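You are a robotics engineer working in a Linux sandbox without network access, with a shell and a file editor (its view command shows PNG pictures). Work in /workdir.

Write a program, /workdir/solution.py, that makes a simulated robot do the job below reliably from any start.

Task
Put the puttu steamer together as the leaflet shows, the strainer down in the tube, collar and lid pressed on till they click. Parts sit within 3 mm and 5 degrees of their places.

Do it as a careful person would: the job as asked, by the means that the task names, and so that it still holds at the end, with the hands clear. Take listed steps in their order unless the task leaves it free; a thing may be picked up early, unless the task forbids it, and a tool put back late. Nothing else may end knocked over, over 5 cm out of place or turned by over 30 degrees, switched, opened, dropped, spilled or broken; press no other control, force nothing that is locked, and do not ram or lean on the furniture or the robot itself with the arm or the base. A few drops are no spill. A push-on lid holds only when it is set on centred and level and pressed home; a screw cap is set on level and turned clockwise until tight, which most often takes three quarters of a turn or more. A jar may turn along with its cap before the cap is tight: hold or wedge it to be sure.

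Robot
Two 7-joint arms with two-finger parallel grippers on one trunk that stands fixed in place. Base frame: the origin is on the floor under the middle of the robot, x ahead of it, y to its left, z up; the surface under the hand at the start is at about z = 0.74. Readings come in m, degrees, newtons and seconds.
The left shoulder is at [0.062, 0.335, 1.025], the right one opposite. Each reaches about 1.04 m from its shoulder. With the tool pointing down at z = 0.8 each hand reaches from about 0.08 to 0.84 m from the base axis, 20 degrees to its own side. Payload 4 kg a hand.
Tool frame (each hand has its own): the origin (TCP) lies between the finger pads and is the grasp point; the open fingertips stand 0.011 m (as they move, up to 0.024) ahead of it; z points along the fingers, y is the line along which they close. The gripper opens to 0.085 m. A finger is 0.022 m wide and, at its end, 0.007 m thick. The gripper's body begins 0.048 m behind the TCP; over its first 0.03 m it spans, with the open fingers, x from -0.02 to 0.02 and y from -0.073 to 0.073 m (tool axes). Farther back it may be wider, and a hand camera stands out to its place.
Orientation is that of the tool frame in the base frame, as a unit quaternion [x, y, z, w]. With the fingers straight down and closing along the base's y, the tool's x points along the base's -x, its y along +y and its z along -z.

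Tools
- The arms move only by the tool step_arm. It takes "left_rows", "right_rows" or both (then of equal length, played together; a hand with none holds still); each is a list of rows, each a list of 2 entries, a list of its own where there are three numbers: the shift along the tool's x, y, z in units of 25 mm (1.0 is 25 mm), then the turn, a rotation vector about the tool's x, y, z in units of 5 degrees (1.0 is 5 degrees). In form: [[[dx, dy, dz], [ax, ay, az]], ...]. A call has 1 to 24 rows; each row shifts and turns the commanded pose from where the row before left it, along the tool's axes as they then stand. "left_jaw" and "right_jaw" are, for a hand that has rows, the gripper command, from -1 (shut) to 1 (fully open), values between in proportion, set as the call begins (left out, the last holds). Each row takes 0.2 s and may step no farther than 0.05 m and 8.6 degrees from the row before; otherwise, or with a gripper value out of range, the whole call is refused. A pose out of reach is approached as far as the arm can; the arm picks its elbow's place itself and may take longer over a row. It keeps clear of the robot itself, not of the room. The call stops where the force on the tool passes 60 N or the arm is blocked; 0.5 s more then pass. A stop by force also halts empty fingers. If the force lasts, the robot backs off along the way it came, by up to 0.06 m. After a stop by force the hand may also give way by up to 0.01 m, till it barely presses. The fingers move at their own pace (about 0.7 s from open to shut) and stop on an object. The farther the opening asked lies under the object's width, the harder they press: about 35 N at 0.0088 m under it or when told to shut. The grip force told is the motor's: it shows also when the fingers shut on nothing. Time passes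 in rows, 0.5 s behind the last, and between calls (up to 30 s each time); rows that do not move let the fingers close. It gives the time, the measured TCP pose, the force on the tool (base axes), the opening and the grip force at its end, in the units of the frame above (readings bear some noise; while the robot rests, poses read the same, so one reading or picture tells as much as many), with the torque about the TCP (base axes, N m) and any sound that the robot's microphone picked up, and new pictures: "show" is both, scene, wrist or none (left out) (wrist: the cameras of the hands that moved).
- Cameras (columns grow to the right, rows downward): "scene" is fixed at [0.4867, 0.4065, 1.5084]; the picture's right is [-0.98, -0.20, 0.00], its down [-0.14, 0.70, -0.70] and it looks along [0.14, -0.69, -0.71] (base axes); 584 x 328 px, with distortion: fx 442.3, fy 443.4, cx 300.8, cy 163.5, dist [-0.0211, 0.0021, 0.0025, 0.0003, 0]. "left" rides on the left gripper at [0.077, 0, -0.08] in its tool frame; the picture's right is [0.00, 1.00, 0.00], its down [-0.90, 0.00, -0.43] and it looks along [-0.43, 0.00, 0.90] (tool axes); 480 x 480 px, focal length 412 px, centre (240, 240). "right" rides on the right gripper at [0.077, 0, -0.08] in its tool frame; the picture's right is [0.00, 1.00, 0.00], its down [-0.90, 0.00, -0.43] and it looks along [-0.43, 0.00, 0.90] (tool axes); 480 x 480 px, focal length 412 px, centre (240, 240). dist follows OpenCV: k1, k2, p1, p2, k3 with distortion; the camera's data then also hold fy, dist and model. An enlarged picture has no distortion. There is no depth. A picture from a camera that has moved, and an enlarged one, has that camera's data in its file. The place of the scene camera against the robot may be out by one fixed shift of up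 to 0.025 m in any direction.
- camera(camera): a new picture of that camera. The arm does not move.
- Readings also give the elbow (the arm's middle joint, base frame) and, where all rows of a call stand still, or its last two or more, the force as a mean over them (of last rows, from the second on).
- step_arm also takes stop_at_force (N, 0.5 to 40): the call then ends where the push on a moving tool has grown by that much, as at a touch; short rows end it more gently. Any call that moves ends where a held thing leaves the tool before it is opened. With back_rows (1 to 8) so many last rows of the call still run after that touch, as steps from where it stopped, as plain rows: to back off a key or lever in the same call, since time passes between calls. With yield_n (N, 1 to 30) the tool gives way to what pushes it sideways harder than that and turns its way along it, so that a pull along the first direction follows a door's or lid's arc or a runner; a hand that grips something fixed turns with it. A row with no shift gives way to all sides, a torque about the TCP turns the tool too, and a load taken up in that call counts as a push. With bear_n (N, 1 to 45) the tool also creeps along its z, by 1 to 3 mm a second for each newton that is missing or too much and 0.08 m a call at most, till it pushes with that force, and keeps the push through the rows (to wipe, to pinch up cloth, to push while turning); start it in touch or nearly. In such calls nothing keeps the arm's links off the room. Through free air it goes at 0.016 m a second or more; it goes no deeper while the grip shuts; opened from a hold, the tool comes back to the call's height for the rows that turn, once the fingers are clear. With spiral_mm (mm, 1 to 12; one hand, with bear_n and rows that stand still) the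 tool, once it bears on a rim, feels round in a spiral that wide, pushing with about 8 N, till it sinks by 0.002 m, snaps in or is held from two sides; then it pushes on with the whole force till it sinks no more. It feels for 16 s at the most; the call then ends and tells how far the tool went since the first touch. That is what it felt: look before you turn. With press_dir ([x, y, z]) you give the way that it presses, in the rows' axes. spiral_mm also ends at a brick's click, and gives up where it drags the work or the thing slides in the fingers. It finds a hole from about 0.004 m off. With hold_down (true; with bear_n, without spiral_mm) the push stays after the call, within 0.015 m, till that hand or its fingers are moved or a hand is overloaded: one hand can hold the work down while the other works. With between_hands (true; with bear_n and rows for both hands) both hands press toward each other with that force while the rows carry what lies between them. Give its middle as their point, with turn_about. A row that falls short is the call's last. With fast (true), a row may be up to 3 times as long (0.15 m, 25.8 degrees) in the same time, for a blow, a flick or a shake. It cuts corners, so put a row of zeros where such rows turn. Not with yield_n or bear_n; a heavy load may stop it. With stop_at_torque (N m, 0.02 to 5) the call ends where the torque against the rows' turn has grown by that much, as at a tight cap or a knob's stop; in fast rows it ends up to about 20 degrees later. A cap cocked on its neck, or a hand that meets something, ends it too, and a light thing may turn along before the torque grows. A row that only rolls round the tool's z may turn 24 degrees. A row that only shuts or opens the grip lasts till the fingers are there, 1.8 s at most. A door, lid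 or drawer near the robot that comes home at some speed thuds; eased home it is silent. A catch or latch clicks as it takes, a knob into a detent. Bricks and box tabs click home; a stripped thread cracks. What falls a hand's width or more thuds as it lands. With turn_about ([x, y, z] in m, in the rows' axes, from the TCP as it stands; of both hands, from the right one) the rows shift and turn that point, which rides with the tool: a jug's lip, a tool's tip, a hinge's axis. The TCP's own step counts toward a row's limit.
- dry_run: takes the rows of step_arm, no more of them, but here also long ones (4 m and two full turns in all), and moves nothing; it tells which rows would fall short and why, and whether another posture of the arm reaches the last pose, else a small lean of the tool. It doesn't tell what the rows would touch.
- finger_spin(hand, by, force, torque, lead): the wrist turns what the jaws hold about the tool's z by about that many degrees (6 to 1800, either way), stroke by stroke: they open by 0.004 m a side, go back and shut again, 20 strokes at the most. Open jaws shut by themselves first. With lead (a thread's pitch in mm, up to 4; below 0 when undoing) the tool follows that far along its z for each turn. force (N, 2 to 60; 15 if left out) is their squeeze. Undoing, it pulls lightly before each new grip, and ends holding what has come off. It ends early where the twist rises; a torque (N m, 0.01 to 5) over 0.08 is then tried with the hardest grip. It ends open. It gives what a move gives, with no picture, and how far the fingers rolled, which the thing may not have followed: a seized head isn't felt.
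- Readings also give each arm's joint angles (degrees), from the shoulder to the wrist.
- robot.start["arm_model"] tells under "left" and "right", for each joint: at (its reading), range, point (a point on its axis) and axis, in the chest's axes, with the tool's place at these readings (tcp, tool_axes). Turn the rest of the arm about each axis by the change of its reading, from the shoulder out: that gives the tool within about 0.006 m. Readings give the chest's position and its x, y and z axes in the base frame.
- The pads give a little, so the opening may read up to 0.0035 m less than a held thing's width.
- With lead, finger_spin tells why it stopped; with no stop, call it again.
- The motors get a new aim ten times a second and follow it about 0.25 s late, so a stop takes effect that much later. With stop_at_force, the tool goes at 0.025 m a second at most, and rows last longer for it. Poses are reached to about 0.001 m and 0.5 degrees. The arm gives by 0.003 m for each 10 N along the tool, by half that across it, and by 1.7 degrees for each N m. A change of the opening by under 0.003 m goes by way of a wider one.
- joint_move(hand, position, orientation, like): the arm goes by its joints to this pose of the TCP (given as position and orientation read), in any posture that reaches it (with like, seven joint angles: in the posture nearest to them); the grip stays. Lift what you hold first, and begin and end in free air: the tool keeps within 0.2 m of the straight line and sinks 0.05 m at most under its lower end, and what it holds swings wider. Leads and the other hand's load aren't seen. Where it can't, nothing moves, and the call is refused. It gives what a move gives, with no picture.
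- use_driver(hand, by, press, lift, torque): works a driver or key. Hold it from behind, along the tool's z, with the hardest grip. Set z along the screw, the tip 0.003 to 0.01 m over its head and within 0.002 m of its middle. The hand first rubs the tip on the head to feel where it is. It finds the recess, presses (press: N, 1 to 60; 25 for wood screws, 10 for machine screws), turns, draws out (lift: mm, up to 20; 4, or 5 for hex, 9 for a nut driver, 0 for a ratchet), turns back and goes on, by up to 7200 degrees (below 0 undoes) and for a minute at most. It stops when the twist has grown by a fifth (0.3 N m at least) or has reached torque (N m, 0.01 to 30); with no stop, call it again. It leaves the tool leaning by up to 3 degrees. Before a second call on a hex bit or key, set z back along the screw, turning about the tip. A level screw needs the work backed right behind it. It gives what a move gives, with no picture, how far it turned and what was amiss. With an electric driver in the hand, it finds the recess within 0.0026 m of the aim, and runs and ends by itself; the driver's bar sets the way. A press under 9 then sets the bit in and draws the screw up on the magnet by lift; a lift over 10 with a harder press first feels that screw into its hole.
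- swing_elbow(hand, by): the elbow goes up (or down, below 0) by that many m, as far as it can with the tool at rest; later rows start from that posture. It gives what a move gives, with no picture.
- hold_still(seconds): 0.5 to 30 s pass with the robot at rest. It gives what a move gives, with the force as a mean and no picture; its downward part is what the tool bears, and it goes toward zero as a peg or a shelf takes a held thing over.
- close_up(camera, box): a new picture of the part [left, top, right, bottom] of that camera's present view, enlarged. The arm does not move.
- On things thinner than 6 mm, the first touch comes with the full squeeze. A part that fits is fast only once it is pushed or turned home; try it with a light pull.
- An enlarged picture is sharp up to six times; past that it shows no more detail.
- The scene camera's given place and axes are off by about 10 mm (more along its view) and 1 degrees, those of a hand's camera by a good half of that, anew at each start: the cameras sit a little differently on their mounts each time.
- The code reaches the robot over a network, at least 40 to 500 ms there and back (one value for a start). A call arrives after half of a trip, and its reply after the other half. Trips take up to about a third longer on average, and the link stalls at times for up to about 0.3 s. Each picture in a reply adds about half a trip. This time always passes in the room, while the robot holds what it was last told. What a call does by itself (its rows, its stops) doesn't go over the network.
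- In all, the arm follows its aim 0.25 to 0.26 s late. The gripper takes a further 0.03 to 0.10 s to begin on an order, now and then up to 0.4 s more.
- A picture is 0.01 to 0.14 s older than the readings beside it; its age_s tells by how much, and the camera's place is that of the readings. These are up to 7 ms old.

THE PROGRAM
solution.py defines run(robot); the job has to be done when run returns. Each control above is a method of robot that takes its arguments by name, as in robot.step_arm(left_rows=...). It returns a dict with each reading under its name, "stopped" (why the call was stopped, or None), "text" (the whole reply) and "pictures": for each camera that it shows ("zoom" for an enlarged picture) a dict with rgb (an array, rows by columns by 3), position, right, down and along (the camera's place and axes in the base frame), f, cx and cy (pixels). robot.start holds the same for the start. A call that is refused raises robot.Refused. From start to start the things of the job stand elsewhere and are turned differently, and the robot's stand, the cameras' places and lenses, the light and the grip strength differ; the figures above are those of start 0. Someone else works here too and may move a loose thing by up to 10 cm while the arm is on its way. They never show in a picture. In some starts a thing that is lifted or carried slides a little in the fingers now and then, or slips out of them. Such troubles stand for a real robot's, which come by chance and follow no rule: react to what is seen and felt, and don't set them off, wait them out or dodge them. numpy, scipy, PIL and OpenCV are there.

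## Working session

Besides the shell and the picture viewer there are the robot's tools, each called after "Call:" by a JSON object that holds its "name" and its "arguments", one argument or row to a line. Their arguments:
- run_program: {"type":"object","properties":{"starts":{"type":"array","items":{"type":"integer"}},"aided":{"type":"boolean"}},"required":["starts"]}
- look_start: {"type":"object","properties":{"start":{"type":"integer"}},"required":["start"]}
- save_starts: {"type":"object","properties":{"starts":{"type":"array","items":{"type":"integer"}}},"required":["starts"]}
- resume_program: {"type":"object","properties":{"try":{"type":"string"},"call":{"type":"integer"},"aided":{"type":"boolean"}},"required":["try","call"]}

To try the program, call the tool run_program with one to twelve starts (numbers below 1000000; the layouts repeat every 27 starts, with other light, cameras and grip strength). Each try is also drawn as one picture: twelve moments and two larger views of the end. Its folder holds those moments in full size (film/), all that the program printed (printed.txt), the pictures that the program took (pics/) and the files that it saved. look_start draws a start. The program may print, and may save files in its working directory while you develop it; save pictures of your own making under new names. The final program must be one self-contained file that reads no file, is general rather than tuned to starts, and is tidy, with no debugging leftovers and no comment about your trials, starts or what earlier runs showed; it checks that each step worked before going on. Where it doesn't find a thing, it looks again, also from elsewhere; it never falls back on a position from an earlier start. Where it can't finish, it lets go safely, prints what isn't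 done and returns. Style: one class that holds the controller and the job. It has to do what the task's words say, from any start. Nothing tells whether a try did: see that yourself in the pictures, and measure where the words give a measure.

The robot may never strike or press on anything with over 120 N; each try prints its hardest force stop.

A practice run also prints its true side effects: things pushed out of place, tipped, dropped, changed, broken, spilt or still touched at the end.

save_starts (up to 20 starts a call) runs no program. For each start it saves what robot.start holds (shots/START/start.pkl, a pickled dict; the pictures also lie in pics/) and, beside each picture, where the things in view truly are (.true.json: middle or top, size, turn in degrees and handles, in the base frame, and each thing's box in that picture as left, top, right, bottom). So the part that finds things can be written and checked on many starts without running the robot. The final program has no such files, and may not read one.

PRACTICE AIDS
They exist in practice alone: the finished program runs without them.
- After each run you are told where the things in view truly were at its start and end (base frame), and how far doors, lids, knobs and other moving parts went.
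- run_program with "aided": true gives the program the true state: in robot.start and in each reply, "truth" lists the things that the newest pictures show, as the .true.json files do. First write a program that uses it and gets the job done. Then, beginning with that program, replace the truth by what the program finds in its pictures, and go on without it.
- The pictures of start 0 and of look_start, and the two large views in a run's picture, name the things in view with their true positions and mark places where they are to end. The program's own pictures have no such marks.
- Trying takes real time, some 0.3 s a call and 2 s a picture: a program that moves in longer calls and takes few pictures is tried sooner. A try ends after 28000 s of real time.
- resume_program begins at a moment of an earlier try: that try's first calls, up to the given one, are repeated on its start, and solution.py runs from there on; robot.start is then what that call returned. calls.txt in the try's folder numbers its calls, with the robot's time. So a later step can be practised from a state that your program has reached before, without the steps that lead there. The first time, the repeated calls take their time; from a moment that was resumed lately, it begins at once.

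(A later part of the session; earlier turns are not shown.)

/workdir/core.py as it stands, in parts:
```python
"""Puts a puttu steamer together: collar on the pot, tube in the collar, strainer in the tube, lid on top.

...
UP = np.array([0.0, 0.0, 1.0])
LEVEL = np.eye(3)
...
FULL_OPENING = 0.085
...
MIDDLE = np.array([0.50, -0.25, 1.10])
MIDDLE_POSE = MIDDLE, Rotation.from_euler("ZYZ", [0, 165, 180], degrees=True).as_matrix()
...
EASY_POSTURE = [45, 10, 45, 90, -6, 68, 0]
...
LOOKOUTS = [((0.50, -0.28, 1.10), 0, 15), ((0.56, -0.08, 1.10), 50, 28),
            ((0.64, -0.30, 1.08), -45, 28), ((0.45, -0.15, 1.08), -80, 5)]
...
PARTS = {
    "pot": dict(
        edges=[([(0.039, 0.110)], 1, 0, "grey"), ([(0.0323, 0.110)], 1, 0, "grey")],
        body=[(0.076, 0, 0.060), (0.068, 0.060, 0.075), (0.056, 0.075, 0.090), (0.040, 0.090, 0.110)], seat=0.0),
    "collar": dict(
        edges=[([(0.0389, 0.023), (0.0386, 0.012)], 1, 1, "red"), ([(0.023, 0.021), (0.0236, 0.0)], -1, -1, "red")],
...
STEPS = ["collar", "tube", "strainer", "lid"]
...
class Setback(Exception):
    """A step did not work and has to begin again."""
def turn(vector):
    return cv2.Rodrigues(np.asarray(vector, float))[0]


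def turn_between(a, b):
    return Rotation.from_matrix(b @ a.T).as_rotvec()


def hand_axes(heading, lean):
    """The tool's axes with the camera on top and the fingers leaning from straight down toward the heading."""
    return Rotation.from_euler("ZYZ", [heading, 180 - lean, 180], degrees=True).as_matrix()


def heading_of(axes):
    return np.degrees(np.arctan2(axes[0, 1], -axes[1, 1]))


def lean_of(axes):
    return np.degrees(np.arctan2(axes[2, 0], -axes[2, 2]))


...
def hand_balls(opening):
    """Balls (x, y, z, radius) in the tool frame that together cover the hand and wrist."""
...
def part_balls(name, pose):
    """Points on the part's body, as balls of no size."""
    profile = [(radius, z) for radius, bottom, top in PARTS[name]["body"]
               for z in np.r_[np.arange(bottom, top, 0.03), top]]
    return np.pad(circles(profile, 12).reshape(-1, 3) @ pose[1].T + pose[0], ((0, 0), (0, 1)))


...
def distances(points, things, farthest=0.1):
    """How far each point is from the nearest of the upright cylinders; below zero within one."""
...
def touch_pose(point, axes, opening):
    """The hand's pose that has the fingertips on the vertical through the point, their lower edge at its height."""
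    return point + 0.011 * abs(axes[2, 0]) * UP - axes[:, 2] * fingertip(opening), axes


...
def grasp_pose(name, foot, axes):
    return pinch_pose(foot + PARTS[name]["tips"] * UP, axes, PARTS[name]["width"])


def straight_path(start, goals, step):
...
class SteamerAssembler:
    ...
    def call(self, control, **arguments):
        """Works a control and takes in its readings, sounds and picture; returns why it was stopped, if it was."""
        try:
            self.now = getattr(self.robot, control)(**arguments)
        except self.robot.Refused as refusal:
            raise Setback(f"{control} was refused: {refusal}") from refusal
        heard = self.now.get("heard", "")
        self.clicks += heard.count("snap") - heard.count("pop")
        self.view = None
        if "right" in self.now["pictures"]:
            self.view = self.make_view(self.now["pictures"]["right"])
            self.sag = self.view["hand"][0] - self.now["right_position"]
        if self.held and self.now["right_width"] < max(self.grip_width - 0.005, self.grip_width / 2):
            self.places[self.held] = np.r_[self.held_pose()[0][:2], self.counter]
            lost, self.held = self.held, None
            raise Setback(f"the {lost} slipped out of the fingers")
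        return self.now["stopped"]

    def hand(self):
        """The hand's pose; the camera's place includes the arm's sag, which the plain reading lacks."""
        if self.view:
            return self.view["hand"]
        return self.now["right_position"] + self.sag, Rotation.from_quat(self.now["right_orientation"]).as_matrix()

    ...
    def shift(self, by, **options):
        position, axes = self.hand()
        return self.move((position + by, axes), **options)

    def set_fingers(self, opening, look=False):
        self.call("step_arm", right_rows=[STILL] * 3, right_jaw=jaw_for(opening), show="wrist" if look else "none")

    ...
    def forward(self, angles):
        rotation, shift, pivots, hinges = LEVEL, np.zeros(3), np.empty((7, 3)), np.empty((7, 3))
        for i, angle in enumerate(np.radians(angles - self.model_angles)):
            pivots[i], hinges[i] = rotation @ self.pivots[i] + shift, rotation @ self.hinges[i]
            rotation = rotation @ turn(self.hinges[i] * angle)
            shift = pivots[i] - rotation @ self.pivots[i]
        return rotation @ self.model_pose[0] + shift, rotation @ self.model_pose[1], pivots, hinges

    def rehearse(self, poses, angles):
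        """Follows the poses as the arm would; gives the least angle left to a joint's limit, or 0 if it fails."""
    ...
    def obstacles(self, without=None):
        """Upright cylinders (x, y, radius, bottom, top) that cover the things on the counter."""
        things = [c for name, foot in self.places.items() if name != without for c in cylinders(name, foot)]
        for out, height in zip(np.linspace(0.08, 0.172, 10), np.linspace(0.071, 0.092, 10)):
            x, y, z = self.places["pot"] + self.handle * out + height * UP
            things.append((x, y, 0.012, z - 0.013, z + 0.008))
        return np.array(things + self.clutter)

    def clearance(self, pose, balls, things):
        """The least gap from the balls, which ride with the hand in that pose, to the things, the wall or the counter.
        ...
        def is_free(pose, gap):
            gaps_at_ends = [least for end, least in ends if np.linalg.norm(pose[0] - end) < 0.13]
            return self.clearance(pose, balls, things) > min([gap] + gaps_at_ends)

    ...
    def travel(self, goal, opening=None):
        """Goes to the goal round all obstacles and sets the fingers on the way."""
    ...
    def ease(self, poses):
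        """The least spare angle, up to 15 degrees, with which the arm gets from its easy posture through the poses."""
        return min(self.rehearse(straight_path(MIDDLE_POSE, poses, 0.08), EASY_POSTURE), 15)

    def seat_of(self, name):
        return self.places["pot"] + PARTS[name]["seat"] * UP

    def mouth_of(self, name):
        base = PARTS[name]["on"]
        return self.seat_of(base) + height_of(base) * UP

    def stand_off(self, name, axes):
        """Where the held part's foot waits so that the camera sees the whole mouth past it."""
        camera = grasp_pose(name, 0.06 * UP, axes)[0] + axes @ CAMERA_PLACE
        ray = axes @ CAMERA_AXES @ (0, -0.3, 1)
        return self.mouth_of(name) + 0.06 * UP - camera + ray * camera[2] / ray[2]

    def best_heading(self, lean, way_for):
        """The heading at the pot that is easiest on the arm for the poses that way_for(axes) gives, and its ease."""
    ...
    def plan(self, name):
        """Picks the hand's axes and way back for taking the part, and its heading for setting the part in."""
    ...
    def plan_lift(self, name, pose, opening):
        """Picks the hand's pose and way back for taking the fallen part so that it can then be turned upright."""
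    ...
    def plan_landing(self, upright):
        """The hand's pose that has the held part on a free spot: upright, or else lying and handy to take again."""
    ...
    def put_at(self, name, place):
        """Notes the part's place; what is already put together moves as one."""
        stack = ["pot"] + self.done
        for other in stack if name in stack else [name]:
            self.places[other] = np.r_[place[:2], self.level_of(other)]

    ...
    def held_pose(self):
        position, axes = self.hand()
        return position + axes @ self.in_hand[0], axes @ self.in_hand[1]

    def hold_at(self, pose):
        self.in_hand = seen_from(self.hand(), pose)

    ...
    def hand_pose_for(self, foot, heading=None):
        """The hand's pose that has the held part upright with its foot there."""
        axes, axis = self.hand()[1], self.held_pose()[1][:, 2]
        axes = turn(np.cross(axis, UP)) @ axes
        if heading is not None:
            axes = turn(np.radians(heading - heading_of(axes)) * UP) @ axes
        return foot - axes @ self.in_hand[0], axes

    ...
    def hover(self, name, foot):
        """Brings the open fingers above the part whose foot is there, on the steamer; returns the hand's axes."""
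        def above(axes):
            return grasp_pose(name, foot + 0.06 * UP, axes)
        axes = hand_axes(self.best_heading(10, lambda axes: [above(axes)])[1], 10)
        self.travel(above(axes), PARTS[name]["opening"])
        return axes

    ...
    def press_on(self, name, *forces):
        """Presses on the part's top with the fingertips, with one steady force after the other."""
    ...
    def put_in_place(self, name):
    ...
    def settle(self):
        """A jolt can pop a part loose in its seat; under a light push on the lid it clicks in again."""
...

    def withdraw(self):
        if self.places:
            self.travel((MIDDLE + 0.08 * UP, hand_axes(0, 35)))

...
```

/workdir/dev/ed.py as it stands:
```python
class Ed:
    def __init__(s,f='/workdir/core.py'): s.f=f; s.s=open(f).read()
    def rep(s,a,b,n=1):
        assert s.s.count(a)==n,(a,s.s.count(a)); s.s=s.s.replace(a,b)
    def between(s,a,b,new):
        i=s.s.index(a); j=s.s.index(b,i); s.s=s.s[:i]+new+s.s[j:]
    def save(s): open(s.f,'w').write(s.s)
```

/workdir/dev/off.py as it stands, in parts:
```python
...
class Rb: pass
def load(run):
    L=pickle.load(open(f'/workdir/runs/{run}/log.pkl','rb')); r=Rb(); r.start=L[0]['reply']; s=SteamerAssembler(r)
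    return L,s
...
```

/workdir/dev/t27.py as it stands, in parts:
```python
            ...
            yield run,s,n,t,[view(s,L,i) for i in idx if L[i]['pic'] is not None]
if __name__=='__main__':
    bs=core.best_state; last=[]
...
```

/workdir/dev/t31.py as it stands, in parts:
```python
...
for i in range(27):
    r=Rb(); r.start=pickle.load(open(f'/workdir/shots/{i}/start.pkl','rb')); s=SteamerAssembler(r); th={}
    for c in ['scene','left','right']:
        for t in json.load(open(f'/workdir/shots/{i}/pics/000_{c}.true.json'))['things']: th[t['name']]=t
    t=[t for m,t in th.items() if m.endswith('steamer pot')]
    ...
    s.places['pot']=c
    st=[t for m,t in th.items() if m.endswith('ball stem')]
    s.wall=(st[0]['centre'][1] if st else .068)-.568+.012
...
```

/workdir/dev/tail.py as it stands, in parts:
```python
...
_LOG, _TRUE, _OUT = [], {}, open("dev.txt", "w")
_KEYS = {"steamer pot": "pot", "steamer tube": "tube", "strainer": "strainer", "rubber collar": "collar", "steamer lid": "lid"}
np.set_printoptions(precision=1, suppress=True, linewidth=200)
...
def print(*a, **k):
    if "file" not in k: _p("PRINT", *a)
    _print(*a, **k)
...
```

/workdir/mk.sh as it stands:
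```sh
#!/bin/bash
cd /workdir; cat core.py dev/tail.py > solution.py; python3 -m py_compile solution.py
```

```bash
cd /workdir/dev; cat > t44.py <<'E'
from off import *
s=SteamerAssembler.__new__(SteamerAssembler); s.__dict__.update(pickle.load(open('s76.pkl','rb')))
axes,back,h=s.plan('lid'); print(heading_of(axes),lean_of(axes),back)
goal=grasp_pose('lid',s.places['lid']+.085*back,axes); things=s.obstacles()
for op in (.085,.05):
    b=hand_balls(op); print(op,'goal clr',s.clearance(goal,b,things),[round(s.clearance((goal[0]+d*UP,goal[1]),b,things)*1000) for d in np.arange(0,.3,.04)])
    print('  rehearse direct',s.rehearse(straight_path(s.hand(),[goal],.05),s.now['right_joint angles']), 'ease',s.ease([goal]))
for z in np.arange(.9,1.3,.04):
    w=[(np.r_[goal[0][:2],z],axes),goal]
    print(round(z,2),s.rehearse(straight_path(MIDDLE_POSE,w[:1],.05),EASY_POSTURE),s.rehearse(straight_path(MIDDLE_POSE,w,.05),EASY_POSTURE))
P=straight_path(MIDDLE_POSE,[goal],.03)
print([round(s.clearance(p,hand_balls(.085),things)*1000) for p in P])
E
OMP_NUM_THREADS=1 timeout 500 python3 t44.py
```

```text
15.000000000000005 9.999999999999996 [-0. -0.  1.]
0.085 goal clr 0.02944640563727145 [29, 29, 42, 52, 52, 52, 52, 52]
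  rehearse direct 15.172652197460323 ease 14.697366946841605
0.05 goal clr 0.02944640563727145 [29, 29, 42, 52, 52, 52, 52, 52]
  rehearse direct 15.172652197460323 ease 14.697366946841605
0.9 10.510640344587141 10.510640344587141
0.94 -3.295430450096374 -3.295430450096374
0.98 0 0
1.02 0 0
1.06 0 0
1.1 0 0
1.14 0 0
1.18 0 0
1.22 0 0
1.26 0 0
[52, 52, 52, 52, 52, 51, 25, -1, -26, -41, -30, -4, 15, 29]
```

```bash
cd /workdir/dev; cat > mc.py <<'E'
from off import *
import time,json,pickle,sys,collections
class Kin(SteamerAssembler):
    def hand(s): return s.pose
    def follow(s,poses):
        q=np.array(s.now['right_joint angles'],float)
        for position,axes in poses:
            for _ in range(15):
                p,a,pv,h=s.forward(q); e=np.r_[position-p,.3*cv2.Rodrigues(axes@a.T)[0].ravel()]
                if e@e<1e-6: break
                J=np.r_[np.cross(h,p-pv).T,.3*h.T]; q=q+np.degrees(J.T@np.linalg.solve(J@J.T+1e-4*np.eye(6),e))
        s.now['right_joint angles']=q; s.pose=poses[-1]
    def move(s,*goals,**k):
        s.follow(straight_path(s.pose,goals,.04))
        if 'right_jaw' in k: s.now['right_width']=(k['right_jaw']+1)/2*.085
    def take_easy_posture(s):
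        s.now['right_joint angles']=np.array(EASY_POSTURE,float); s.follow([MIDDLE_POSE]); s.resets+=1
    def call(s,*a,**k): pass
def layout(i):
    r=Rb(); r.start=dict(pickle.load(open(f'/workdir/shots/{i}/start.pkl','rb'))); s=Kin(r); th={}
    for c in ['scene','left','right']:
        for t in json.load(open(f'/workdir/shots/{i}/pics/000_{c}.true.json'))['things']: th[t['name']]=t
    for k,n in {"steamer pot": "pot", "steamer tube": "tube", "strainer": "strainer", "rubber collar": "collar", "steamer lid": "lid"}.items():
        t=[t for m,t in th.items() if m.endswith(k)]
        if not t: continue
        t=t[0]; c=np.array(t['centre']); c[2]=.74
        if n=='pot': c-=turn(np.radians(t['yaw'])*UP)@(.018,.0385,0); s.handle=turn(np.radians(t['yaw']+55)*UP)[:,0]
        s.places[n]=c
    st=[t for m,t in th.items() if m.endswith('ball stem')]
    s.wall=(st[0]['centre'][1] if st else .068)-.568+.012
    s.resets=0; s.take_easy_posture(); s.resets=0
    return s
def trial(seed):
    g=np.random.default_rng(seed); i=seed%27; s=layout(i)
    if len(s.places)<5: return None
    n=STEPS[g.integers(4)]; moved=n if g.random()<.8 else 'pot'
    for k in STEPS[:STEPS.index(n)]: s.done.append(k); s.places[k]=s.seat_of(k)
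    home=s.places[moved].copy()
    for _ in range(200):
        a=g.uniform(0,6.283); p=home+g.uniform(.05,.1)*np.array([np.cos(a),np.sin(a),0]); s.put_at(moved,p)
        if moved=='pot':
            stack=['pot']+s.done; things=s.obstacles(); free=[k for k in s.places if k not in stack]
            gap=min(distances(part_balls(k,(s.places[k],LEVEL))[:,:3],s.obstacles(without=k)).min() for k in free)
        else: gap=distances(part_balls(n,(s.places[n],LEVEL))[:,:3],s.obstacles(without=n)).min()
        if gap>.02 and p[1]-max(PARTS[moved]['body'])[0]>s.wall+.02 and p[1]<s.wall+.53: break
    else: return None
    t0=time.process_time(); stage='start'
    try:
        if s.done: s.hover(s.done[-1],s.places[s.done[-1]])
        else: s.move((np.array(LOOKOUTS[-1][0]),hand_axes(*LOOKOUTS[-1][1:])))
        s.resets=0
        stage='plan'; axes,back,h=s.plan(n); d=f'h{heading_of(axes):.0f} l{lean_of(axes):.0f} s{np.degrees(np.arccos(back[2])):.0f}'
        stage='to '+d; s.travel(grasp_pose(n,s.places[n]+.085*back,axes),PARTS[n]['opening'])
        s.move(grasp_pose(n,s.places[n],axes)); s.held=n; s.now['right_width']=PARTS[n]['width']; s.hold_at((s.places[n],LEVEL)); s.shift(.05*back)
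        stage='carry '+d; ax=s.hand_pose_for(0,h)[1]; s.travel(s.hand_pose_for(s.stand_off(n,ax),h))
        s.move(s.hand_pose_for(s.mouth_of(n)),s.hand_pose_for(s.seat_of(n))); s.held=None; s.places[n]=s.seat_of(n); s.shift(.06*UP)
        stage='hover'; s.hover(n,s.seat_of(n))
        if n=='lid': stage='press'; s.press_on('lid',3); stage='withdraw'; s.withdraw()
        res='ok'
    except Setback as e: res=f'FAIL {stage}: {str(e)[:20]}'
    return dict(seed=seed,n=n,moved=moved,res=res,t=time.process_time()-t0,gap=gap,p=p,pot=s.places['pot'],resets=s.resets,wall=s.wall)
if __name__=='__main__':
    seeds=range(*map(int,sys.argv[1:4])) if sys.argv[1]!='l' else map(int,sys.argv[2:]); C=collections.Counter(); T=[]
    for seed in seeds:
        r=trial(seed)
        if not r: continue
        C[r['res'].split()[0]]+=1; T.append(r['t']); C['resets']+=r['resets']>0
        if r['res']!='ok' or sys.argv[1]=='l': print(seed,r['n'],r['moved'],r['res'],r['p'][:2],'pot',r['pot'][:2],f"gap {r['gap']:.3f} wall {r['wall']:.2f} {r['t']:.0f}s",flush=True)
    print(dict(C),f'time mean {np.mean(T):.1f} max {max(T):.1f}')
E
(OMP_NUM_THREADS=1 timeout 570 python3 mc.py 0 400 2 > a.txt 2>&1 & OMP_NUM_THREADS=1 timeout 570 python3 mc.py 1 400 2 > b.txt 2>&1; wait); cat a.txt b.txt
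```

```text
170 lid pot FAIL plan: there is no safe way [ 0.68 -0.38] pot [ 0.68 -0.38] gap 0.033 wall -0.59 1s
238 strainer pot FAIL start: the arm has no free  [ 0.77 -0.23] pot [ 0.77 -0.23] gap 0.087 wall -0.49 27s
292 lid lid FAIL carry h0 l10 s10: the arm has no free  [ 0.8  -0.13] pot [ 0.7  -0.21] gap 0.023 wall -0.49 73s
53 lid lid FAIL carry h60 l10 s10: the arm has no free  [ 0.71 -0.35] pot [ 0.58 -0.21] gap 0.043 wall -0.49 16s
197 lid lid FAIL plan: there is no safe way [ 0.77 -0.39] pot [ 0.62 -0.3 ] gap 0.035 wall -0.59 2s
243 lid pot FAIL plan: there is no safe way [ 0.67 -0.26] pot [ 0.67 -0.26] gap 0.029 wall -0.49 2s
245 lid lid FAIL carry h90 l15 s0: the arm has no free  [ 0.75 -0.38] pot [ 0.6  -0.24] gap 0.044 wall -0.54 16s
269 lid lid FAIL carry h75 l10 s10: the arm has no free  [ 0.71 -0.34] pot [ 0.58 -0.21] gap 0.038 wall -0.49 13s
391 collar pot FAIL carry h45 l20 s20: the arm has no free  [ 0.52 -0.15] pot [ 0.52 -0.15] gap 0.033 wall -0.49 14s
{'ok': 194, 'resets': 2, 'FAIL': 6} time mean 2.8 max 17.0
```

```bash
cd /workdir; pgrep -af "mc.py" ; wc -l core.py; grep -n "def route" -A 30 core.py
```

```text
1270 core.py
549:    def route(self, goal, opening):
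550-        """Waypoints to the goal that keep the arm, the hand and its load clear of everything, or None."""
551-        start, things, balls = self.hand(), self.obstacles(without=self.held), hand_balls(opening)
552-        if self.held:
553-            balls = np.r_[balls, part_balls(self.held, self.in_hand)]
554-        ends = [(pose[0], self.clearance(pose, balls, things) - 0.002) for pose in (start, goal)]
555-        if ends[1][1] < -0.007:
556-            return None
557-
558-        def is_free(pose, gap):
559-            gaps_at_ends = [least for end, least in ends if np.linalg.norm(pose[0] - end) < 0.13]
560-            return self.clearance(pose, balls, things) > min([gap] + gaps_at_ends)
561-
562-        halfway = ((start[0] + goal[0]) / 2, turn(turn_between(start[1], goal[1]) / 2) @ start[1])
563-        ahead = turn(-np.radians(heading_of(goal[1])) * UP) @ goal[1]
564-        detours = [halfway, ((halfway[0] + MIDDLE) / 2, halfway[1]), (MIDDLE, ahead), MIDDLE_POSE]
565-        levels = max(start[0][2], goal[0][2]) + np.arange(0, 0.25, 0.04)
566-        upright = sorted(product((1, 0.5, 0), repeat=2), key=sum, reverse=True)
567-        for gap, z, (lift, drop), (place, axes) in product((0.025, 0.01), levels, upright, detours):
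568-            waypoints = [(start[0] + lift * (z - start[0][2]) * UP, start[1]), (np.r_[place[:2], z], axes),
569-                         (goal[0] + drop * (z - goal[0][2]) * UP, goal[1]), goal]
570-            if (all(is_free(pose, gap) for pose in straight_path(start, waypoints, 0.015))
571-                    and self.rehearse(straight_path(start, waypoints, 0.05), self.now["right_joint angles"]) > 3):
572-                return waypoints
573-        return None
574-
575-    def travel(self, goal, opening=None):
576-        """Goes to the goal round all obstacles and sets the fingers on the way."""
577-        widest = max(self.now["right_width"], opening or 0)
578-        waypoints = self.route(goal, widest)
579-        if waypoints is None:
```

```bash
cd /workdir/dev; cat > t45.py <<'E'
import mc,sys
from mc import *
def route(s,goal,opening):
    r=SteamerAssembler.route(s,goal,opening)
    if r is None:
        start,things,balls=s.hand(),s.obstacles(without=s.held),hand_balls(opening)
        if s.held: balls=np.r_[balls,part_balls(s.held,s.in_hand)]
        q=s.now['right_joint angles']
        print(' none: held',s.held,'start',start[0],round(heading_of(start[1])),round(lean_of(start[1])),'goal',goal[0],round(heading_of(goal[1])),'q',np.round(q))
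        print('   clr start/goal',[round(s.clearance(p,balls,things)*1000) for p in (start,goal)],'ease goal',round(s.ease([goal])))
        print('   up clr',[round(s.clearance((start[0]+d*UP,start[1]),balls,things)*1000) for d in np.arange(0,.33,.04)])
        print('   up reh',[round(min(s.rehearse(straight_path(start,[(start[0]+d*UP,start[1])],.04),q),99)) for d in np.arange(0,.33,.04)])
        raise Setback('none')
    return r
Kin.route=route
for seed in map(int,sys.argv[1:]):
    r=trial(seed); print(seed,r['n'],r['res'],r['p'][:2],r['pot'][:2],flush=True)
E
(OMP_NUM_THREADS=1 timeout 280 python3 t45.py 53 245 269 > a.txt 2>&1 & OMP_NUM_THREADS=1 timeout 280 python3 t45.py 292 391 238 > b.txt 2>&1; wait); cat a.txt b.txt
```

```text
 none: held lid start [ 0.7  -0.36  0.84] 60 10 goal [ 0.52 -0.22  1.11] 14 q [  3.  54.  23.  64. -31.  65.  84.]
   clr start/goal [15, 52] ease goal 15
   up clr [15, 6, 30, 40, 40, 40, 40, 40, 40]
   up reh [99, 48, 42, 37, 30, 23, 15, -5, 0]
53 lid FAIL carry h60 l10 s10: none [ 0.71 -0.35] [ 0.58 -0.21]
 none: held lid start [ 0.75 -0.38  0.84] 90 15 goal [ 0.52 -0.25  1.11] 9 q [ -7.  67.  17.  33. -30.  86. 108.]
   clr start/goal [13, 52] ease goal 15
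   up clr [13, -1, 30, 41, 41, 41, 41, 41, 41]
   up reh [99, 16, 8, -10, 0, 0, 0, 0, 0]
245 lid FAIL carry h90 l15 s0: none [ 0.75 -0.38] [ 0.6  -0.24]
 none: held lid start [ 0.7  -0.35  0.84] 75 10 goal [ 0.52 -0.22  1.11] 14 q [  2.  56.  20.  59. -29.  69.  96.]
   clr start/goal [11, 52] ease goal 15
   up clr [11, -4, 29, 47, 47, 47, 47, 47, 47]
   up reh [99, 43, 38, 32, 25, 18, 5, 0, 0]
269 lid FAIL carry h75 l10 s10: none [ 0.71 -0.34] [ 0.58 -0.21]
 none: held lid start [ 0.79 -0.13  0.84] 0 10 goal [ 0.63 -0.22  1.11] 11 q [ 24.  70.  37.  28. -33.  77.  -8.]
   clr start/goal [17, 52] ease goal 15
   up clr [17, 27, 27, 43, 52, 52, 52, 52, 52]
   up reh [99, 10, -1, 0, 0, 0, 0, 0, 0]
292 lid FAIL carry h0 l10 s10: none [ 0.8  -0.13] [ 0.7  -0.21]
 none: held collar start [ 0.39 -0.32  0.82] 45 20 goal [ 0.45 -0.18  0.94] 21 q [ 25.  33.  54. 140. -80.  45. 140.]
   clr start/goal [6, 46] ease goal 15
   up clr [6, -2, 27, 52, 52, 52, 52, 52, 52]
   up reh [99, 99, 99, 99, 98, 0, 0, 0, 0]
391 collar FAIL carry h45 l20 s20: none [ 0.52 -0.15] [ 0.52 -0.15]
 none: held None start [ 0.5  -0.25  1.1 ] 0 15 goal [ 0.77 -0.23  1.05] 8 q [49.  9. 44. 91. -5. 68. -5.]
   clr start/goal [52, 45] ease goal 0
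   up clr [52, 52, 52, 52, 52, 52, 52, 52, 52]
   up reh [99, 42, 35, 27, 19, 9, -3, 0, 0]
238 strainer FAIL start: none [ 0.77 -0.23] [ 0.77 -0.23]
```

```bash
cd /workdir/dev; python3 - <<'E'
from ed import Ed
e=Ed()
e.between('''        halfway = ((start[0] + goal[0]) / 2,''','''            if (all(is_free(pose, gap)''','''        for gap, waypoints in ways_between(start, goal):
''')
e.rep('''def rows_along(poses):''','''def ways_between(start, goal):
    """Yields gaps to keep and waypoints to try: first ways over the top, then ways that rise round the sides."""
    halfway = ((start[0] + goal[0]) / 2, turn(turn_between(start[1], goal[1]) / 2) @ start[1])
    ahead = turn(-np.radians(heading_of(goal[1])) * UP) @ goal[1]
    detours = [halfway, ((halfway[0] + MIDDLE) / 2, halfway[1]), (MIDDLE, ahead), MIDDLE_POSE]
    levels = max(start[0][2], goal[0][2]) + np.arange(0, 0.25, 0.04)
    upright = sorted(product((1, 0.5, 0), repeat=2), key=sum, reverse=True)
    for gap, z, (lift, drop), (place, axes) in product((0.025, 0.01), levels, upright, detours):
        yield gap, [(start[0] + lift * (z - start[0][2]) * UP, start[1]), (np.r_[place[:2], z], axes),
                    (goal[0] + drop * (z - goal[0][2]) * UP, goal[1]), goal]
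    random = np.random.default_rng(0)
    for gap in np.linspace(0.025, 0.008, 1000):
        steps = random.uniform((-0.15, -0.15, 0), (0.04, 0.15, 0.1), (3, 3)) * random.uniform(0.1, 1, (3, 1))
        out, aside, back = steps + np.outer(0.6 * np.hypot(*steps[:, :2].T), UP)
        yield gap, [(start[0] + out, start[1]), (halfway[0] + (out + back) / 2 + aside, halfway[1]),
                    (goal[0] + back, goal[1]), goal]


def rows_along(poses):''')
e.rep('''    def easiest(self, options):''','''    def pose_at_pot(self, least_lean, pose_for):
        """The easiest pose that pose_for(axes) gives, with no more lean than the arm needs to reach it."""
        for lean in range(least_lean, least_lean + 31, 10):
            ease, heading = self.best_heading(lean, lambda axes: [pose_for(axes)])
            if ease > 5:
                break
        return pose_for(hand_axes(heading, lean))

    def easiest(self, options):''')
e.between('''        def above(axes):
            return grasp_pose(name, foot + 0.06''','''    def grip_on_steamer''','''        above = self.pose_at_pot(10, lambda axes: grasp_pose(name, foot + 0.06 * UP, axes))
        self.travel(above, PARTS[name]["opening"])
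        return above[1]

''')
e.between('''        axes = hand_axes(self.best_heading(5, lambda''','''        self.move(touch_pose(top + 0.004''','''        above, axes = self.pose_at_pot(5, lambda axes: touch_pose(top + 0.035 * UP, axes, span))
        self.travel((above, axes), span)
''')
e.save()
E
cat > t46.py <<'E'
from off import *
import time
s=SteamerAssembler.__new__(SteamerAssembler); s.__dict__.update(pickle.load(open('s76.pkl','rb')))
axes,back,h=s.plan('lid'); goal=grasp_pose('lid',s.places['lid']+.085*back,axes)
t=time.time(); r=s.route(goal,.085); print('76:',s.hand()[0],r and [w[0] for w in r],f'{time.time()-t:.0f}s')
E
(OMP_NUM_THREADS=1 timeout 400 python3 mc.py l 53 245 269 238 > a.txt 2>&1 & (OMP_NUM_THREADS=1 timeout 100 python3 t46.py;  OMP_NUM_THREADS=1 timeout 300 python3 mc.py l 292 391) > b.txt 2>&1; wait); cat a.txt b.txt; cd ..; echo; for r in 022 023 024 025 026 028; do python3 dev/sum.py $r; done | grep -o "loc-[a-z]*-[A-Za-z0-9.]*\|[0-9]*:search" | sed 's/^[0-9]*://' | awk -F- '{k=$2; if($3=="None"||$3>20) c[k]++} /search/{c["search"]++} END{for(k in c) print k,c[k]}'
```

```text
53 lid lid ok [ 0.71 -0.35] pot [ 0.58 -0.21] gap 0.043 wall -0.49 9s
245 lid lid FAIL carry h90 l15 s0: the arm has no free  [ 0.75 -0.38] pot [ 0.6  -0.24] gap 0.044 wall -0.54 34s
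269 lid lid FAIL carry h75 l10 s10: the arm has no free  [ 0.71 -0.34] pot [ 0.58 -0.21] gap 0.038 wall -0.49 31s
238 strainer pot ok [ 0.77 -0.23] pot [ 0.77 -0.23] gap 0.087 wall -0.49 1s
{'ok': 2, 'resets': 1, 'FAIL': 2} time mean 18.6 max 34.3
76: [ 0.55 -0.36  1.1 ] [array([ 0.54, -0.38,  1.11]), array([ 0.58, -0.22,  1.13]), array([0.68, 0.02, 1.  ]), array([ 0.78, -0.11,  0.87])] 10s
292 lid lid ok [ 0.8  -0.13] pot [ 0.7  -0.21] gap 0.023 wall -0.49 12s
391 collar pot FAIL carry h45 l20 s20: the arm has no free  [ 0.52 -0.15] pot [ 0.52 -0.15] gap 0.033 wall -0.49 33s
{'ok': 1, 'resets': 0, 'FAIL': 1} time mean 22.1 max 32.7

lid 3
col 27
```

```bash
cd /workdir/dev; cat > t47.py <<'E'
import mc,sys,itertools
from mc import *
def route(s,goal,opening):
    if not s.held: return SteamerAssembler.route(s,goal,opening)
    start,things,balls=s.hand(),s.obstacles(without=s.held),np.r_[hand_balls(opening),part_balls(s.held,s.in_hand)]
    ends=[(p[0],s.clearance(p,balls,things)-.002) for p in (start,goal)]; C=collections.Counter()
    for gap,w in itertools.islice(ways_between(start,goal),504,900):
        P=[start]+w; why='ok'
        for k in range(4):
            if not all(s.clearance(p,balls,things)>min([gap]+[l for e,l in ends if np.linalg.norm(p[0]-e)<.13]) for p in straight_path(P[k],[P[k+1]],.015)): why=f'clr{k}'; break
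            if s.rehearse(straight_path(start,w[:k+1],.05),s.now['right_joint angles'])<=3: why=f'arm{k}'; break
        C[why]+=1
    print(dict(C),'handle tip',s.places['pot']+.172*s.handle,'foot',s.held_pose()[0]); raise Setback('x')
Kin.route=route
for seed in map(int,sys.argv[1:]): trial(seed)
E
OMP_NUM_THREADS=1 timeout 280 python3 t47.py 245 269 391
```

```text
{'clr0': 396} handle tip [ 0.74 -0.34  0.74] foot [ 0.75 -0.38  0.79]
{'clr0': 396} handle tip [ 0.71 -0.31  0.74] foot [ 0.71 -0.35  0.79]
{'clr0': 396} handle tip [ 0.43 -0.29  0.74] foot [ 0.39 -0.32  0.79]
```

```bash
cd /workdir/dev; python3 - <<'E'
from ed import Ed
e=Ed()
e.rep('''        yield gap, [(start[0] + out, start[1]), (halfway[0] + (out + back) / 2 + aside, halfway[1]),
                    (goal[0] + back, goal[1]), goal]
''','''        nudged = start[0] + np.r_[random.uniform(-0.03, 0.03, 2), 0]
        yield gap, [(nudged, start[1]), (nudged + out, start[1]), (halfway[0] + (out + back) / 2 + aside, halfway[1]),
                    (goal[0] + back, goal[1]), goal]
''')
e.save()
E
(OMP_NUM_THREADS=1 timeout 300 python3 mc.py l 53 245 269 > a.txt 2>&1 & (OMP_NUM_THREADS=1 timeout 100 python3 t46.py;  OMP_NUM_THREADS=1 timeout 200 python3 mc.py l 292 391) > b.txt 2>&1; wait); cat a.txt b.txt
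OMP_NUM_THREADS=1 nohup timeout 2400 python3 mc.py 400 1200 2 > c.txt 2>&1 &
OMP_NUM_THREADS=1 nohup timeout 2400 python3 mc.py 401 1200 2 > d.txt 2>&1 &
```

```text
53 lid lid ok [ 0.71 -0.35] pot [ 0.58 -0.21] gap 0.043 wall -0.49 5s
245 lid lid FAIL carry h90 l15 s0: the arm has no free  [ 0.75 -0.38] pot [ 0.6  -0.24] gap 0.044 wall -0.54 48s
269 lid lid ok [ 0.71 -0.34] pot [ 0.58 -0.21] gap 0.038 wall -0.49 4s
{'ok': 2, 'resets': 0, 'FAIL': 1} time mean 19.2 max 48.2
76: [ 0.55 -0.36  1.1 ] [array([ 0.54, -0.37,  1.1 ]), array([ 0.52, -0.32,  1.14]), array([ 0.54, -0.23,  1.15]), array([ 0.65, -0.02,  1.01]), array([ 0.78, -0.11,  0.87])] 12s
292 lid lid ok [ 0.8  -0.13] pot [ 0.7  -0.21] gap 0.023 wall -0.49 16s
391 collar pot ok [ 0.52 -0.15] pot [ 0.52 -0.15] gap 0.033 wall -0.49 4s
{'ok': 2, 'resets': 0} time mean 9.8 max 15.7
```

```bash
cd /workdir/dev; for i in $(seq 56); do pgrep -f "mc.py 40" >/dev/null || break; sleep 10; done; cat c.txt d.txt
```

```text
650 lid lid FAIL plan: there is no safe way [ 0.72 -0.34] pot [ 0.6  -0.24] gap 0.031 wall -0.54 1s
477 strainer strainer FAIL plan: there is no safe way [ 0.43 -0.44] pot [ 0.51 -0.15] gap 0.100 wall -0.49 0s
683 lid pot FAIL plan: there is no safe way [ 0.62 -0.38] pot [ 0.62 -0.38] gap 0.044 wall -0.59 4s
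717 collar collar FAIL plan: there is no safe way [ 0.71 -0.28] pot [ 0.56 -0.16] gap 0.047 wall -0.49 2s
```

```bash
cd /workdir/dev; for i in $(seq 50); do pgrep -f "mc.py 40" >/dev/null || break; sleep 10; done; cat c.txt d.txt
cat > t48.py <<'E'
import mc,sys
from mc import *
def plan(s,n):
    try: return SteamerAssembler.plan(s,n)
    except Setback: pass
    pose=(s.places[n],LEVEL); w=PARTS[n]['across'][0]; op=min(w+.024,FULL_OPENING)
    g,b=s.plan_lift(n,pose,op); print('  lift',round(heading_of(g[1])),round(lean_of(g[1])),b,g[0]-pose[0])
    s.travel((g[0]+.085*b,g[1]),op); s.move(g); s.held=n; s.now['right_width']=w; s.hold_at(pose); s.shift(.07*b)
    l=s.plan_landing(True); print('  land',l and l[0])
    s.travel((l[0]+.04*UP,l[1])); s.move(l); s.put_at(n,s.held_pose()[0]); s.held=None; s.shift(.1*UP)
    return SteamerAssembler.plan(s,n)
Kin.plan=plan
for seed in map(int,sys.argv[1:]):
    r=trial(seed); print(seed,r['n'],r['res'],f"{r['t']:.0f}s",flush=True)
E
```

```text
650 lid lid FAIL plan: there is no safe way [ 0.72 -0.34] pot [ 0.6  -0.24] gap 0.031 wall -0.54 1s
{'ok': 399, 'resets': 0, 'FAIL': 1} time mean 2.2 max 11.8
477 strainer strainer FAIL plan: there is no safe way [ 0.43 -0.44] pot [ 0.51 -0.15] gap 0.100 wall -0.49 0s
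683 lid pot FAIL plan: there is no safe way [ 0.62 -0.38] pot [ 0.62 -0.38] gap 0.044 wall -0.59 4s
717 collar collar FAIL plan: there is no safe way [ 0.71 -0.28] pot [ 0.56 -0.16] gap 0.047 wall -0.49 2s
1001 lid lid FAIL plan: there is no safe way [ 0.74 -0.33] pot [ 0.6  -0.24] gap 0.033 wall -0.54 1s
1061 lid lid FAIL plan: there is no safe way [ 0.79 -0.42] pot [ 0.62 -0.3 ] gap 0.043 wall -0.59 2s
{'ok': 395, 'resets': 0, 'FAIL': 5} time mean 2.4 max 21.5
```

```bash
cd /workdir/dev; for i in $(seq 35); do pgrep -f "mc.py 40" >/dev/null || break; sleep 10; done; tail -n 3 c.txt d.txt; OMP_NUM_THREADS=1 timeout 200 python3 t48.py 650 477 683 717 170 197 243
```

```text
==> c.txt <==
650 lid lid FAIL plan: there is no safe way [ 0.72 -0.34] pot [ 0.6  -0.24] gap 0.031 wall -0.54 1s
{'ok': 399, 'resets': 0, 'FAIL': 1} time mean 2.2 max 11.8

==> d.txt <==
1001 lid lid FAIL plan: there is no safe way [ 0.74 -0.33] pot [ 0.6  -0.24] gap 0.033 wall -0.54 1s
1061 lid lid FAIL plan: there is no safe way [ 0.79 -0.42] pot [ 0.62 -0.3 ] gap 0.043 wall -0.59 2s
{'ok': 395, 'resets': 0, 'FAIL': 5} time mean 2.4 max 21.5
650 lid FAIL plan: there is no safe way 7s
  lift 45 -40 [0. 0. 1.] [0.01 0.01 0.09]
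  land [ 0.41 -0.35  0.83]
477 strainer ok 16s
  lift -80 60 [-0.15  0.85  0.5 ] [-0.    0.01  0.02]
  land [0.39 0.   0.76]
683 lid ok 16s
717 collar FAIL plan: there is no safe way 7s
170 lid FAIL plan: there is no safe way 6s
197 lid FAIL plan: there is no safe way 6s
243 lid FAIL plan: there is no safe way 5s
```

```bash
cd /workdir; pgrep -af mc.py; awk 'length>120{print NR": "length}' core.py; ./mk.sh; diff <(cat dev/core_pre_tidy.py) core.py | grep -c '^[<>]'; grep -n "def ways_between" -A 20 core.py; grep -n "def hover" -A 24 core.py
```

```text
183
172:def ways_between(start, goal):
173-    """Yields gaps to keep and waypoints to try: first ways over the top, then ways that rise round the sides."""
174-    halfway = ((start[0] + goal[0]) / 2, turn(turn_between(start[1], goal[1]) / 2) @ start[1])
175-    ahead = turn(-np.radians(heading_of(goal[1])) * UP) @ goal[1]
176-    detours = [halfway, ((halfway[0] + MIDDLE) / 2, halfway[1]), (MIDDLE, ahead), MIDDLE_POSE]
177-    levels = max(start[0][2], goal[0][2]) + np.arange(0, 0.25, 0.04)
178-    upright = sorted(product((1, 0.5, 0), repeat=2), key=sum, reverse=True)
179-    for gap, z, (lift, drop), (place, axes) in product((0.025, 0.01), levels, upright, detours):
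180-        yield gap, [(start[0] + lift * (z - start[0][2]) * UP, start[1]), (np.r_[place[:2], z], axes),
181-                    (goal[0] + drop * (z - goal[0][2]) * UP, goal[1]), goal]
182-    random = np.random.default_rng(0)
183-    for gap in np.linspace(0.025, 0.008, 1000):
184-        steps = random.uniform((-0.15, -0.15, 0), (0.04, 0.15, 0.1), (3, 3)) * random.uniform(0.1, 1, (3, 1))
185-        out, aside, back = steps + np.outer(0.6 * np.hypot(*steps[:, :2].T), UP)
186-        nudged = start[0] + np.r_[random.uniform(-0.03, 0.03, 2), 0]
187-        yield gap, [(nudged, start[1]), (nudged + out, start[1]), (halfway[0] + (out + back) / 2 + aside, halfway[1]),
188-                    (goal[0] + back, goal[1]), goal]
189-
190-
191-def rows_along(poses):
192-    return [[(a0.T @ (p1 - p0) / 0.025).tolist(), (np.degrees(a0.T @ turn_between(a0, a1)) / 5).tolist()]
1171:    def hover(self, name, foot):
1172-        """Brings the open fingers above the part whose foot is there, on the steamer; returns the hand's axes."""
1173-        above = self.pose_at_pot(10, lambda axes: grasp_pose(name, foot + 0.06 * UP, axes))
1174-        self.travel(above, PARTS[name]["opening"])
1175-        return above[1]
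1176-
1177-    def grip_on_steamer(self, name):
1178-        foot = self.places[name]
1179-        touched = self.move(grasp_pose(name, foot, self.hover(name, foot)), step=0.004, stop_at_force=4)
1180-        if touched or not self.grip(name, (foot, LEVEL), PARTS[name]["width"]):
1181-            self.shift(0.05 * UP, step=0.015)
1182-            raise Setback(f"the {name} could not be gripped on the steamer")
1183-
1184-    def press_on(self, name, *forces):
1185-        """Presses on the part's top with the fingertips, with one steady force after the other."""
1186-        top, span = np.r_[self.seat_of(name)[:2], self.places[name][2] + height_of(name)], PARTS[name]["span"]
1187-        above, axes = self.pose_at_pot(5, lambda axes: touch_pose(top + 0.035 * UP, axes, span))
1188-        self.travel((above, axes), span)
1189-        self.move(touch_pose(top + 0.004 * UP, axes, span), step=0.004, look=False, stop_at_force=3)
1190-        for force in forces:
1191-            self.call("step_arm", right_rows=[STILL] * 12, bear_n=force, press_dir=(axes.T @ -UP).tolist())
1192-        self.shift(0.045 * UP, step=0.015, look=False)
1193-
1194-    def holds_fast(self, name):
1195-        """Tries the part with a light pull: a fast one lifts what carries it, or clicks when it is set back."""
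```

Call:
{"name": "run_program", "arguments": {
  "starts": [76],
  "aided": true
}}

```text
start 76: the program ran to its end; ended at 260 s after 69 calls; force stops 0; side effects: none; picture: runs/029_start76/film.png
truly, at the start (base frame, m): round-bellied steamer pot middle [0.733, -0.225, 0.795], turned -93.0 degrees; steamer tube middle [0.582, -0.025, 0.817], turned 19.0 degrees; long-stemmed strainer middle [0.516, -0.187, 0.801], turned -45.0 degrees; red rubber collar middle [0.507, -0.335, 0.752], turned 89.0 degrees; black-knobbed steamer lid middle [0.814, -0.039, 0.759], turned -81.0 degrees; brass ball stem middle [0.674, 0.068, 0.779], turned 90.0 degrees; flat brass ring middle [0.654, 0.158, 0.747], turned -90.0 degrees; tall vase stem middle [0.694, 0.248, 0.785], turned 90.0 degrees; pointed brass finial middle [0.629, 0.343, 0.772], turned 90.0 degrees
truly, at the end (base frame, m): round-bellied steamer pot middle [0.733, -0.226, 0.795], turned -93.0 degrees; steamer tube middle [0.694, -0.204, 0.922], turned 30.0 degrees; long-stemmed strainer middle [0.693, -0.204, 0.927], turned -33.0 degrees; red rubber collar middle [0.694, -0.204, 0.85], turned 96.0 degrees; black-knobbed steamer lid middle [0.694, -0.204, 1.005], turned -85.0 degrees; pointed brass finial middle [0.629, 0.343, 0.772], turned 90.0 degrees; tall vase stem middle [0.694, 0.248, 0.785], turned 90.0 degrees; brass lamp foot middle [0.754, 0.373, 0.778], turned 90.0 degrees; flat brass ring middle [0.654, 0.158, 0.747], turned -90.0 degrees
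```

```bash
cd /workdir; ls runs | tail -2; python3 dev/sum.py 029 | cut -c1-400
```

```text
028_start78
029_start76
76 OK  |COL0/10 15:loc-col-None |COL0/10 16:loc-col-62.6 |COL0/10 25:snap in0.2 |TUB0/10 in-0.0 |STR0/15 in-1.0 |LID15/20 61:snap in-0.4 press4
```

```bash
cd /workdir; cat core.py > solution.py; cat >> solution.py <<'E'


def run(robot):
    import pickle
    s = SteamerAssembler.__new__(SteamerAssembler)
    s.__dict__.update(pickle.load(open("/workdir/dev/s76.pkl", "rb")))
    s.robot = robot
    print(robot.start["right_position"], s.now["right_position"], s.done)
    s.put_in_place("lid"); s.settle(); s.withdraw()
    print(s.done)
E
sed -n 68,73p runs/028_start76/calls.txt
```

```text
68 256.5 s step_arm
69 259.8 s step_arm
70 263.5 s step_arm
71 287.8 s step_arm
72 289.9 s joint_move
73 304.1 s step_arm
```

Call:
{"name": "resume_program", "arguments": {
  "try": "028_start76",
  "call": 70,
  "aided": true
}}

```text
start 76: the program ran to its end; ended at 342 s after 19 calls; force stops 0; side effects: none; picture: runs/030_start76/film.png
truly, at the start (base frame, m): round-bellied steamer pot middle [0.733, -0.225, 0.795], turned -93.0 degrees; steamer tube middle [0.582, -0.025, 0.817], turned 19.0 degrees; long-stemmed strainer middle [0.516, -0.187, 0.801], turned -45.0 degrees; red rubber collar middle [0.507, -0.335, 0.752], turned 89.0 degrees; black-knobbed steamer lid middle [0.814, -0.039, 0.759], turned -81.0 degrees; brass ball stem middle [0.674, 0.068, 0.779], turned 90.0 degrees; flat brass ring middle [0.654, 0.158, 0.747], turned -90.0 degrees; tall vase stem middle [0.694, 0.248, 0.785], turned 90.0 degrees; pointed brass finial middle [0.629, 0.343, 0.772], turned 90.0 degrees
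truly, at the end (base frame, m): round-bellied steamer pot middle [0.733, -0.225, 0.795], turned -93.0 degrees; steamer tube middle [0.695, -0.204, 0.922], turned 31.0 degrees; long-stemmed strainer middle [0.695, -0.204, 0.927], turned -33.0 degrees; red rubber collar middle [0.695, -0.204, 0.85], turned 100.0 degrees; black-knobbed steamer lid middle [0.695, -0.204, 1.005], turned -72.0 degrees; pointed brass finial middle [0.629, 0.343, 0.772], turned 90.0 degrees; tall vase stem middle [0.694, 0.248, 0.785], turned 90.0 degrees; brass lamp foot middle [0.754, 0.373, 0.778], turned 90.0 degrees; flat brass ring middle [0.654, 0.158, 0.747], turned -90.0 degrees
[0.5492, -0.3613, 1.1011] [0.5495, -0.3606, 1.1009] ['collar', 'tube', 'strainer']
['collar', 'tube', 'strainer', 'lid']
```

```bash
cd /workdir; cp core.py solution.py; python3 -m py_compile solution.py && echo compiled; grep -n -i -E "truth|pickle|open\(|debug|trial|start [0-9]|sleep|TODO" solution.py; grep -n "print(" solution.py; python3 - <<'E'
import ast,re
src=open('solution.py').read(); t=ast.parse(src)
names=[n.name for n in ast.walk(t) if isinstance(n,(ast.FunctionDef,ast.ClassDef))]+[x.id for n in t.body if isinstance(n,ast.Assign) for x in n.targets]
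print('unused:',[n for n in names if len(re.findall(r'\b'+n+r'\b',src))<2])
E
```

```text
compiled
1247:                print(setback)
1277:            print(setback)
1282:                print(setback)
1284:            print("not done:", ", ".join(STEPS[len(self.done):]))
unused: ['run', '__init__']
```

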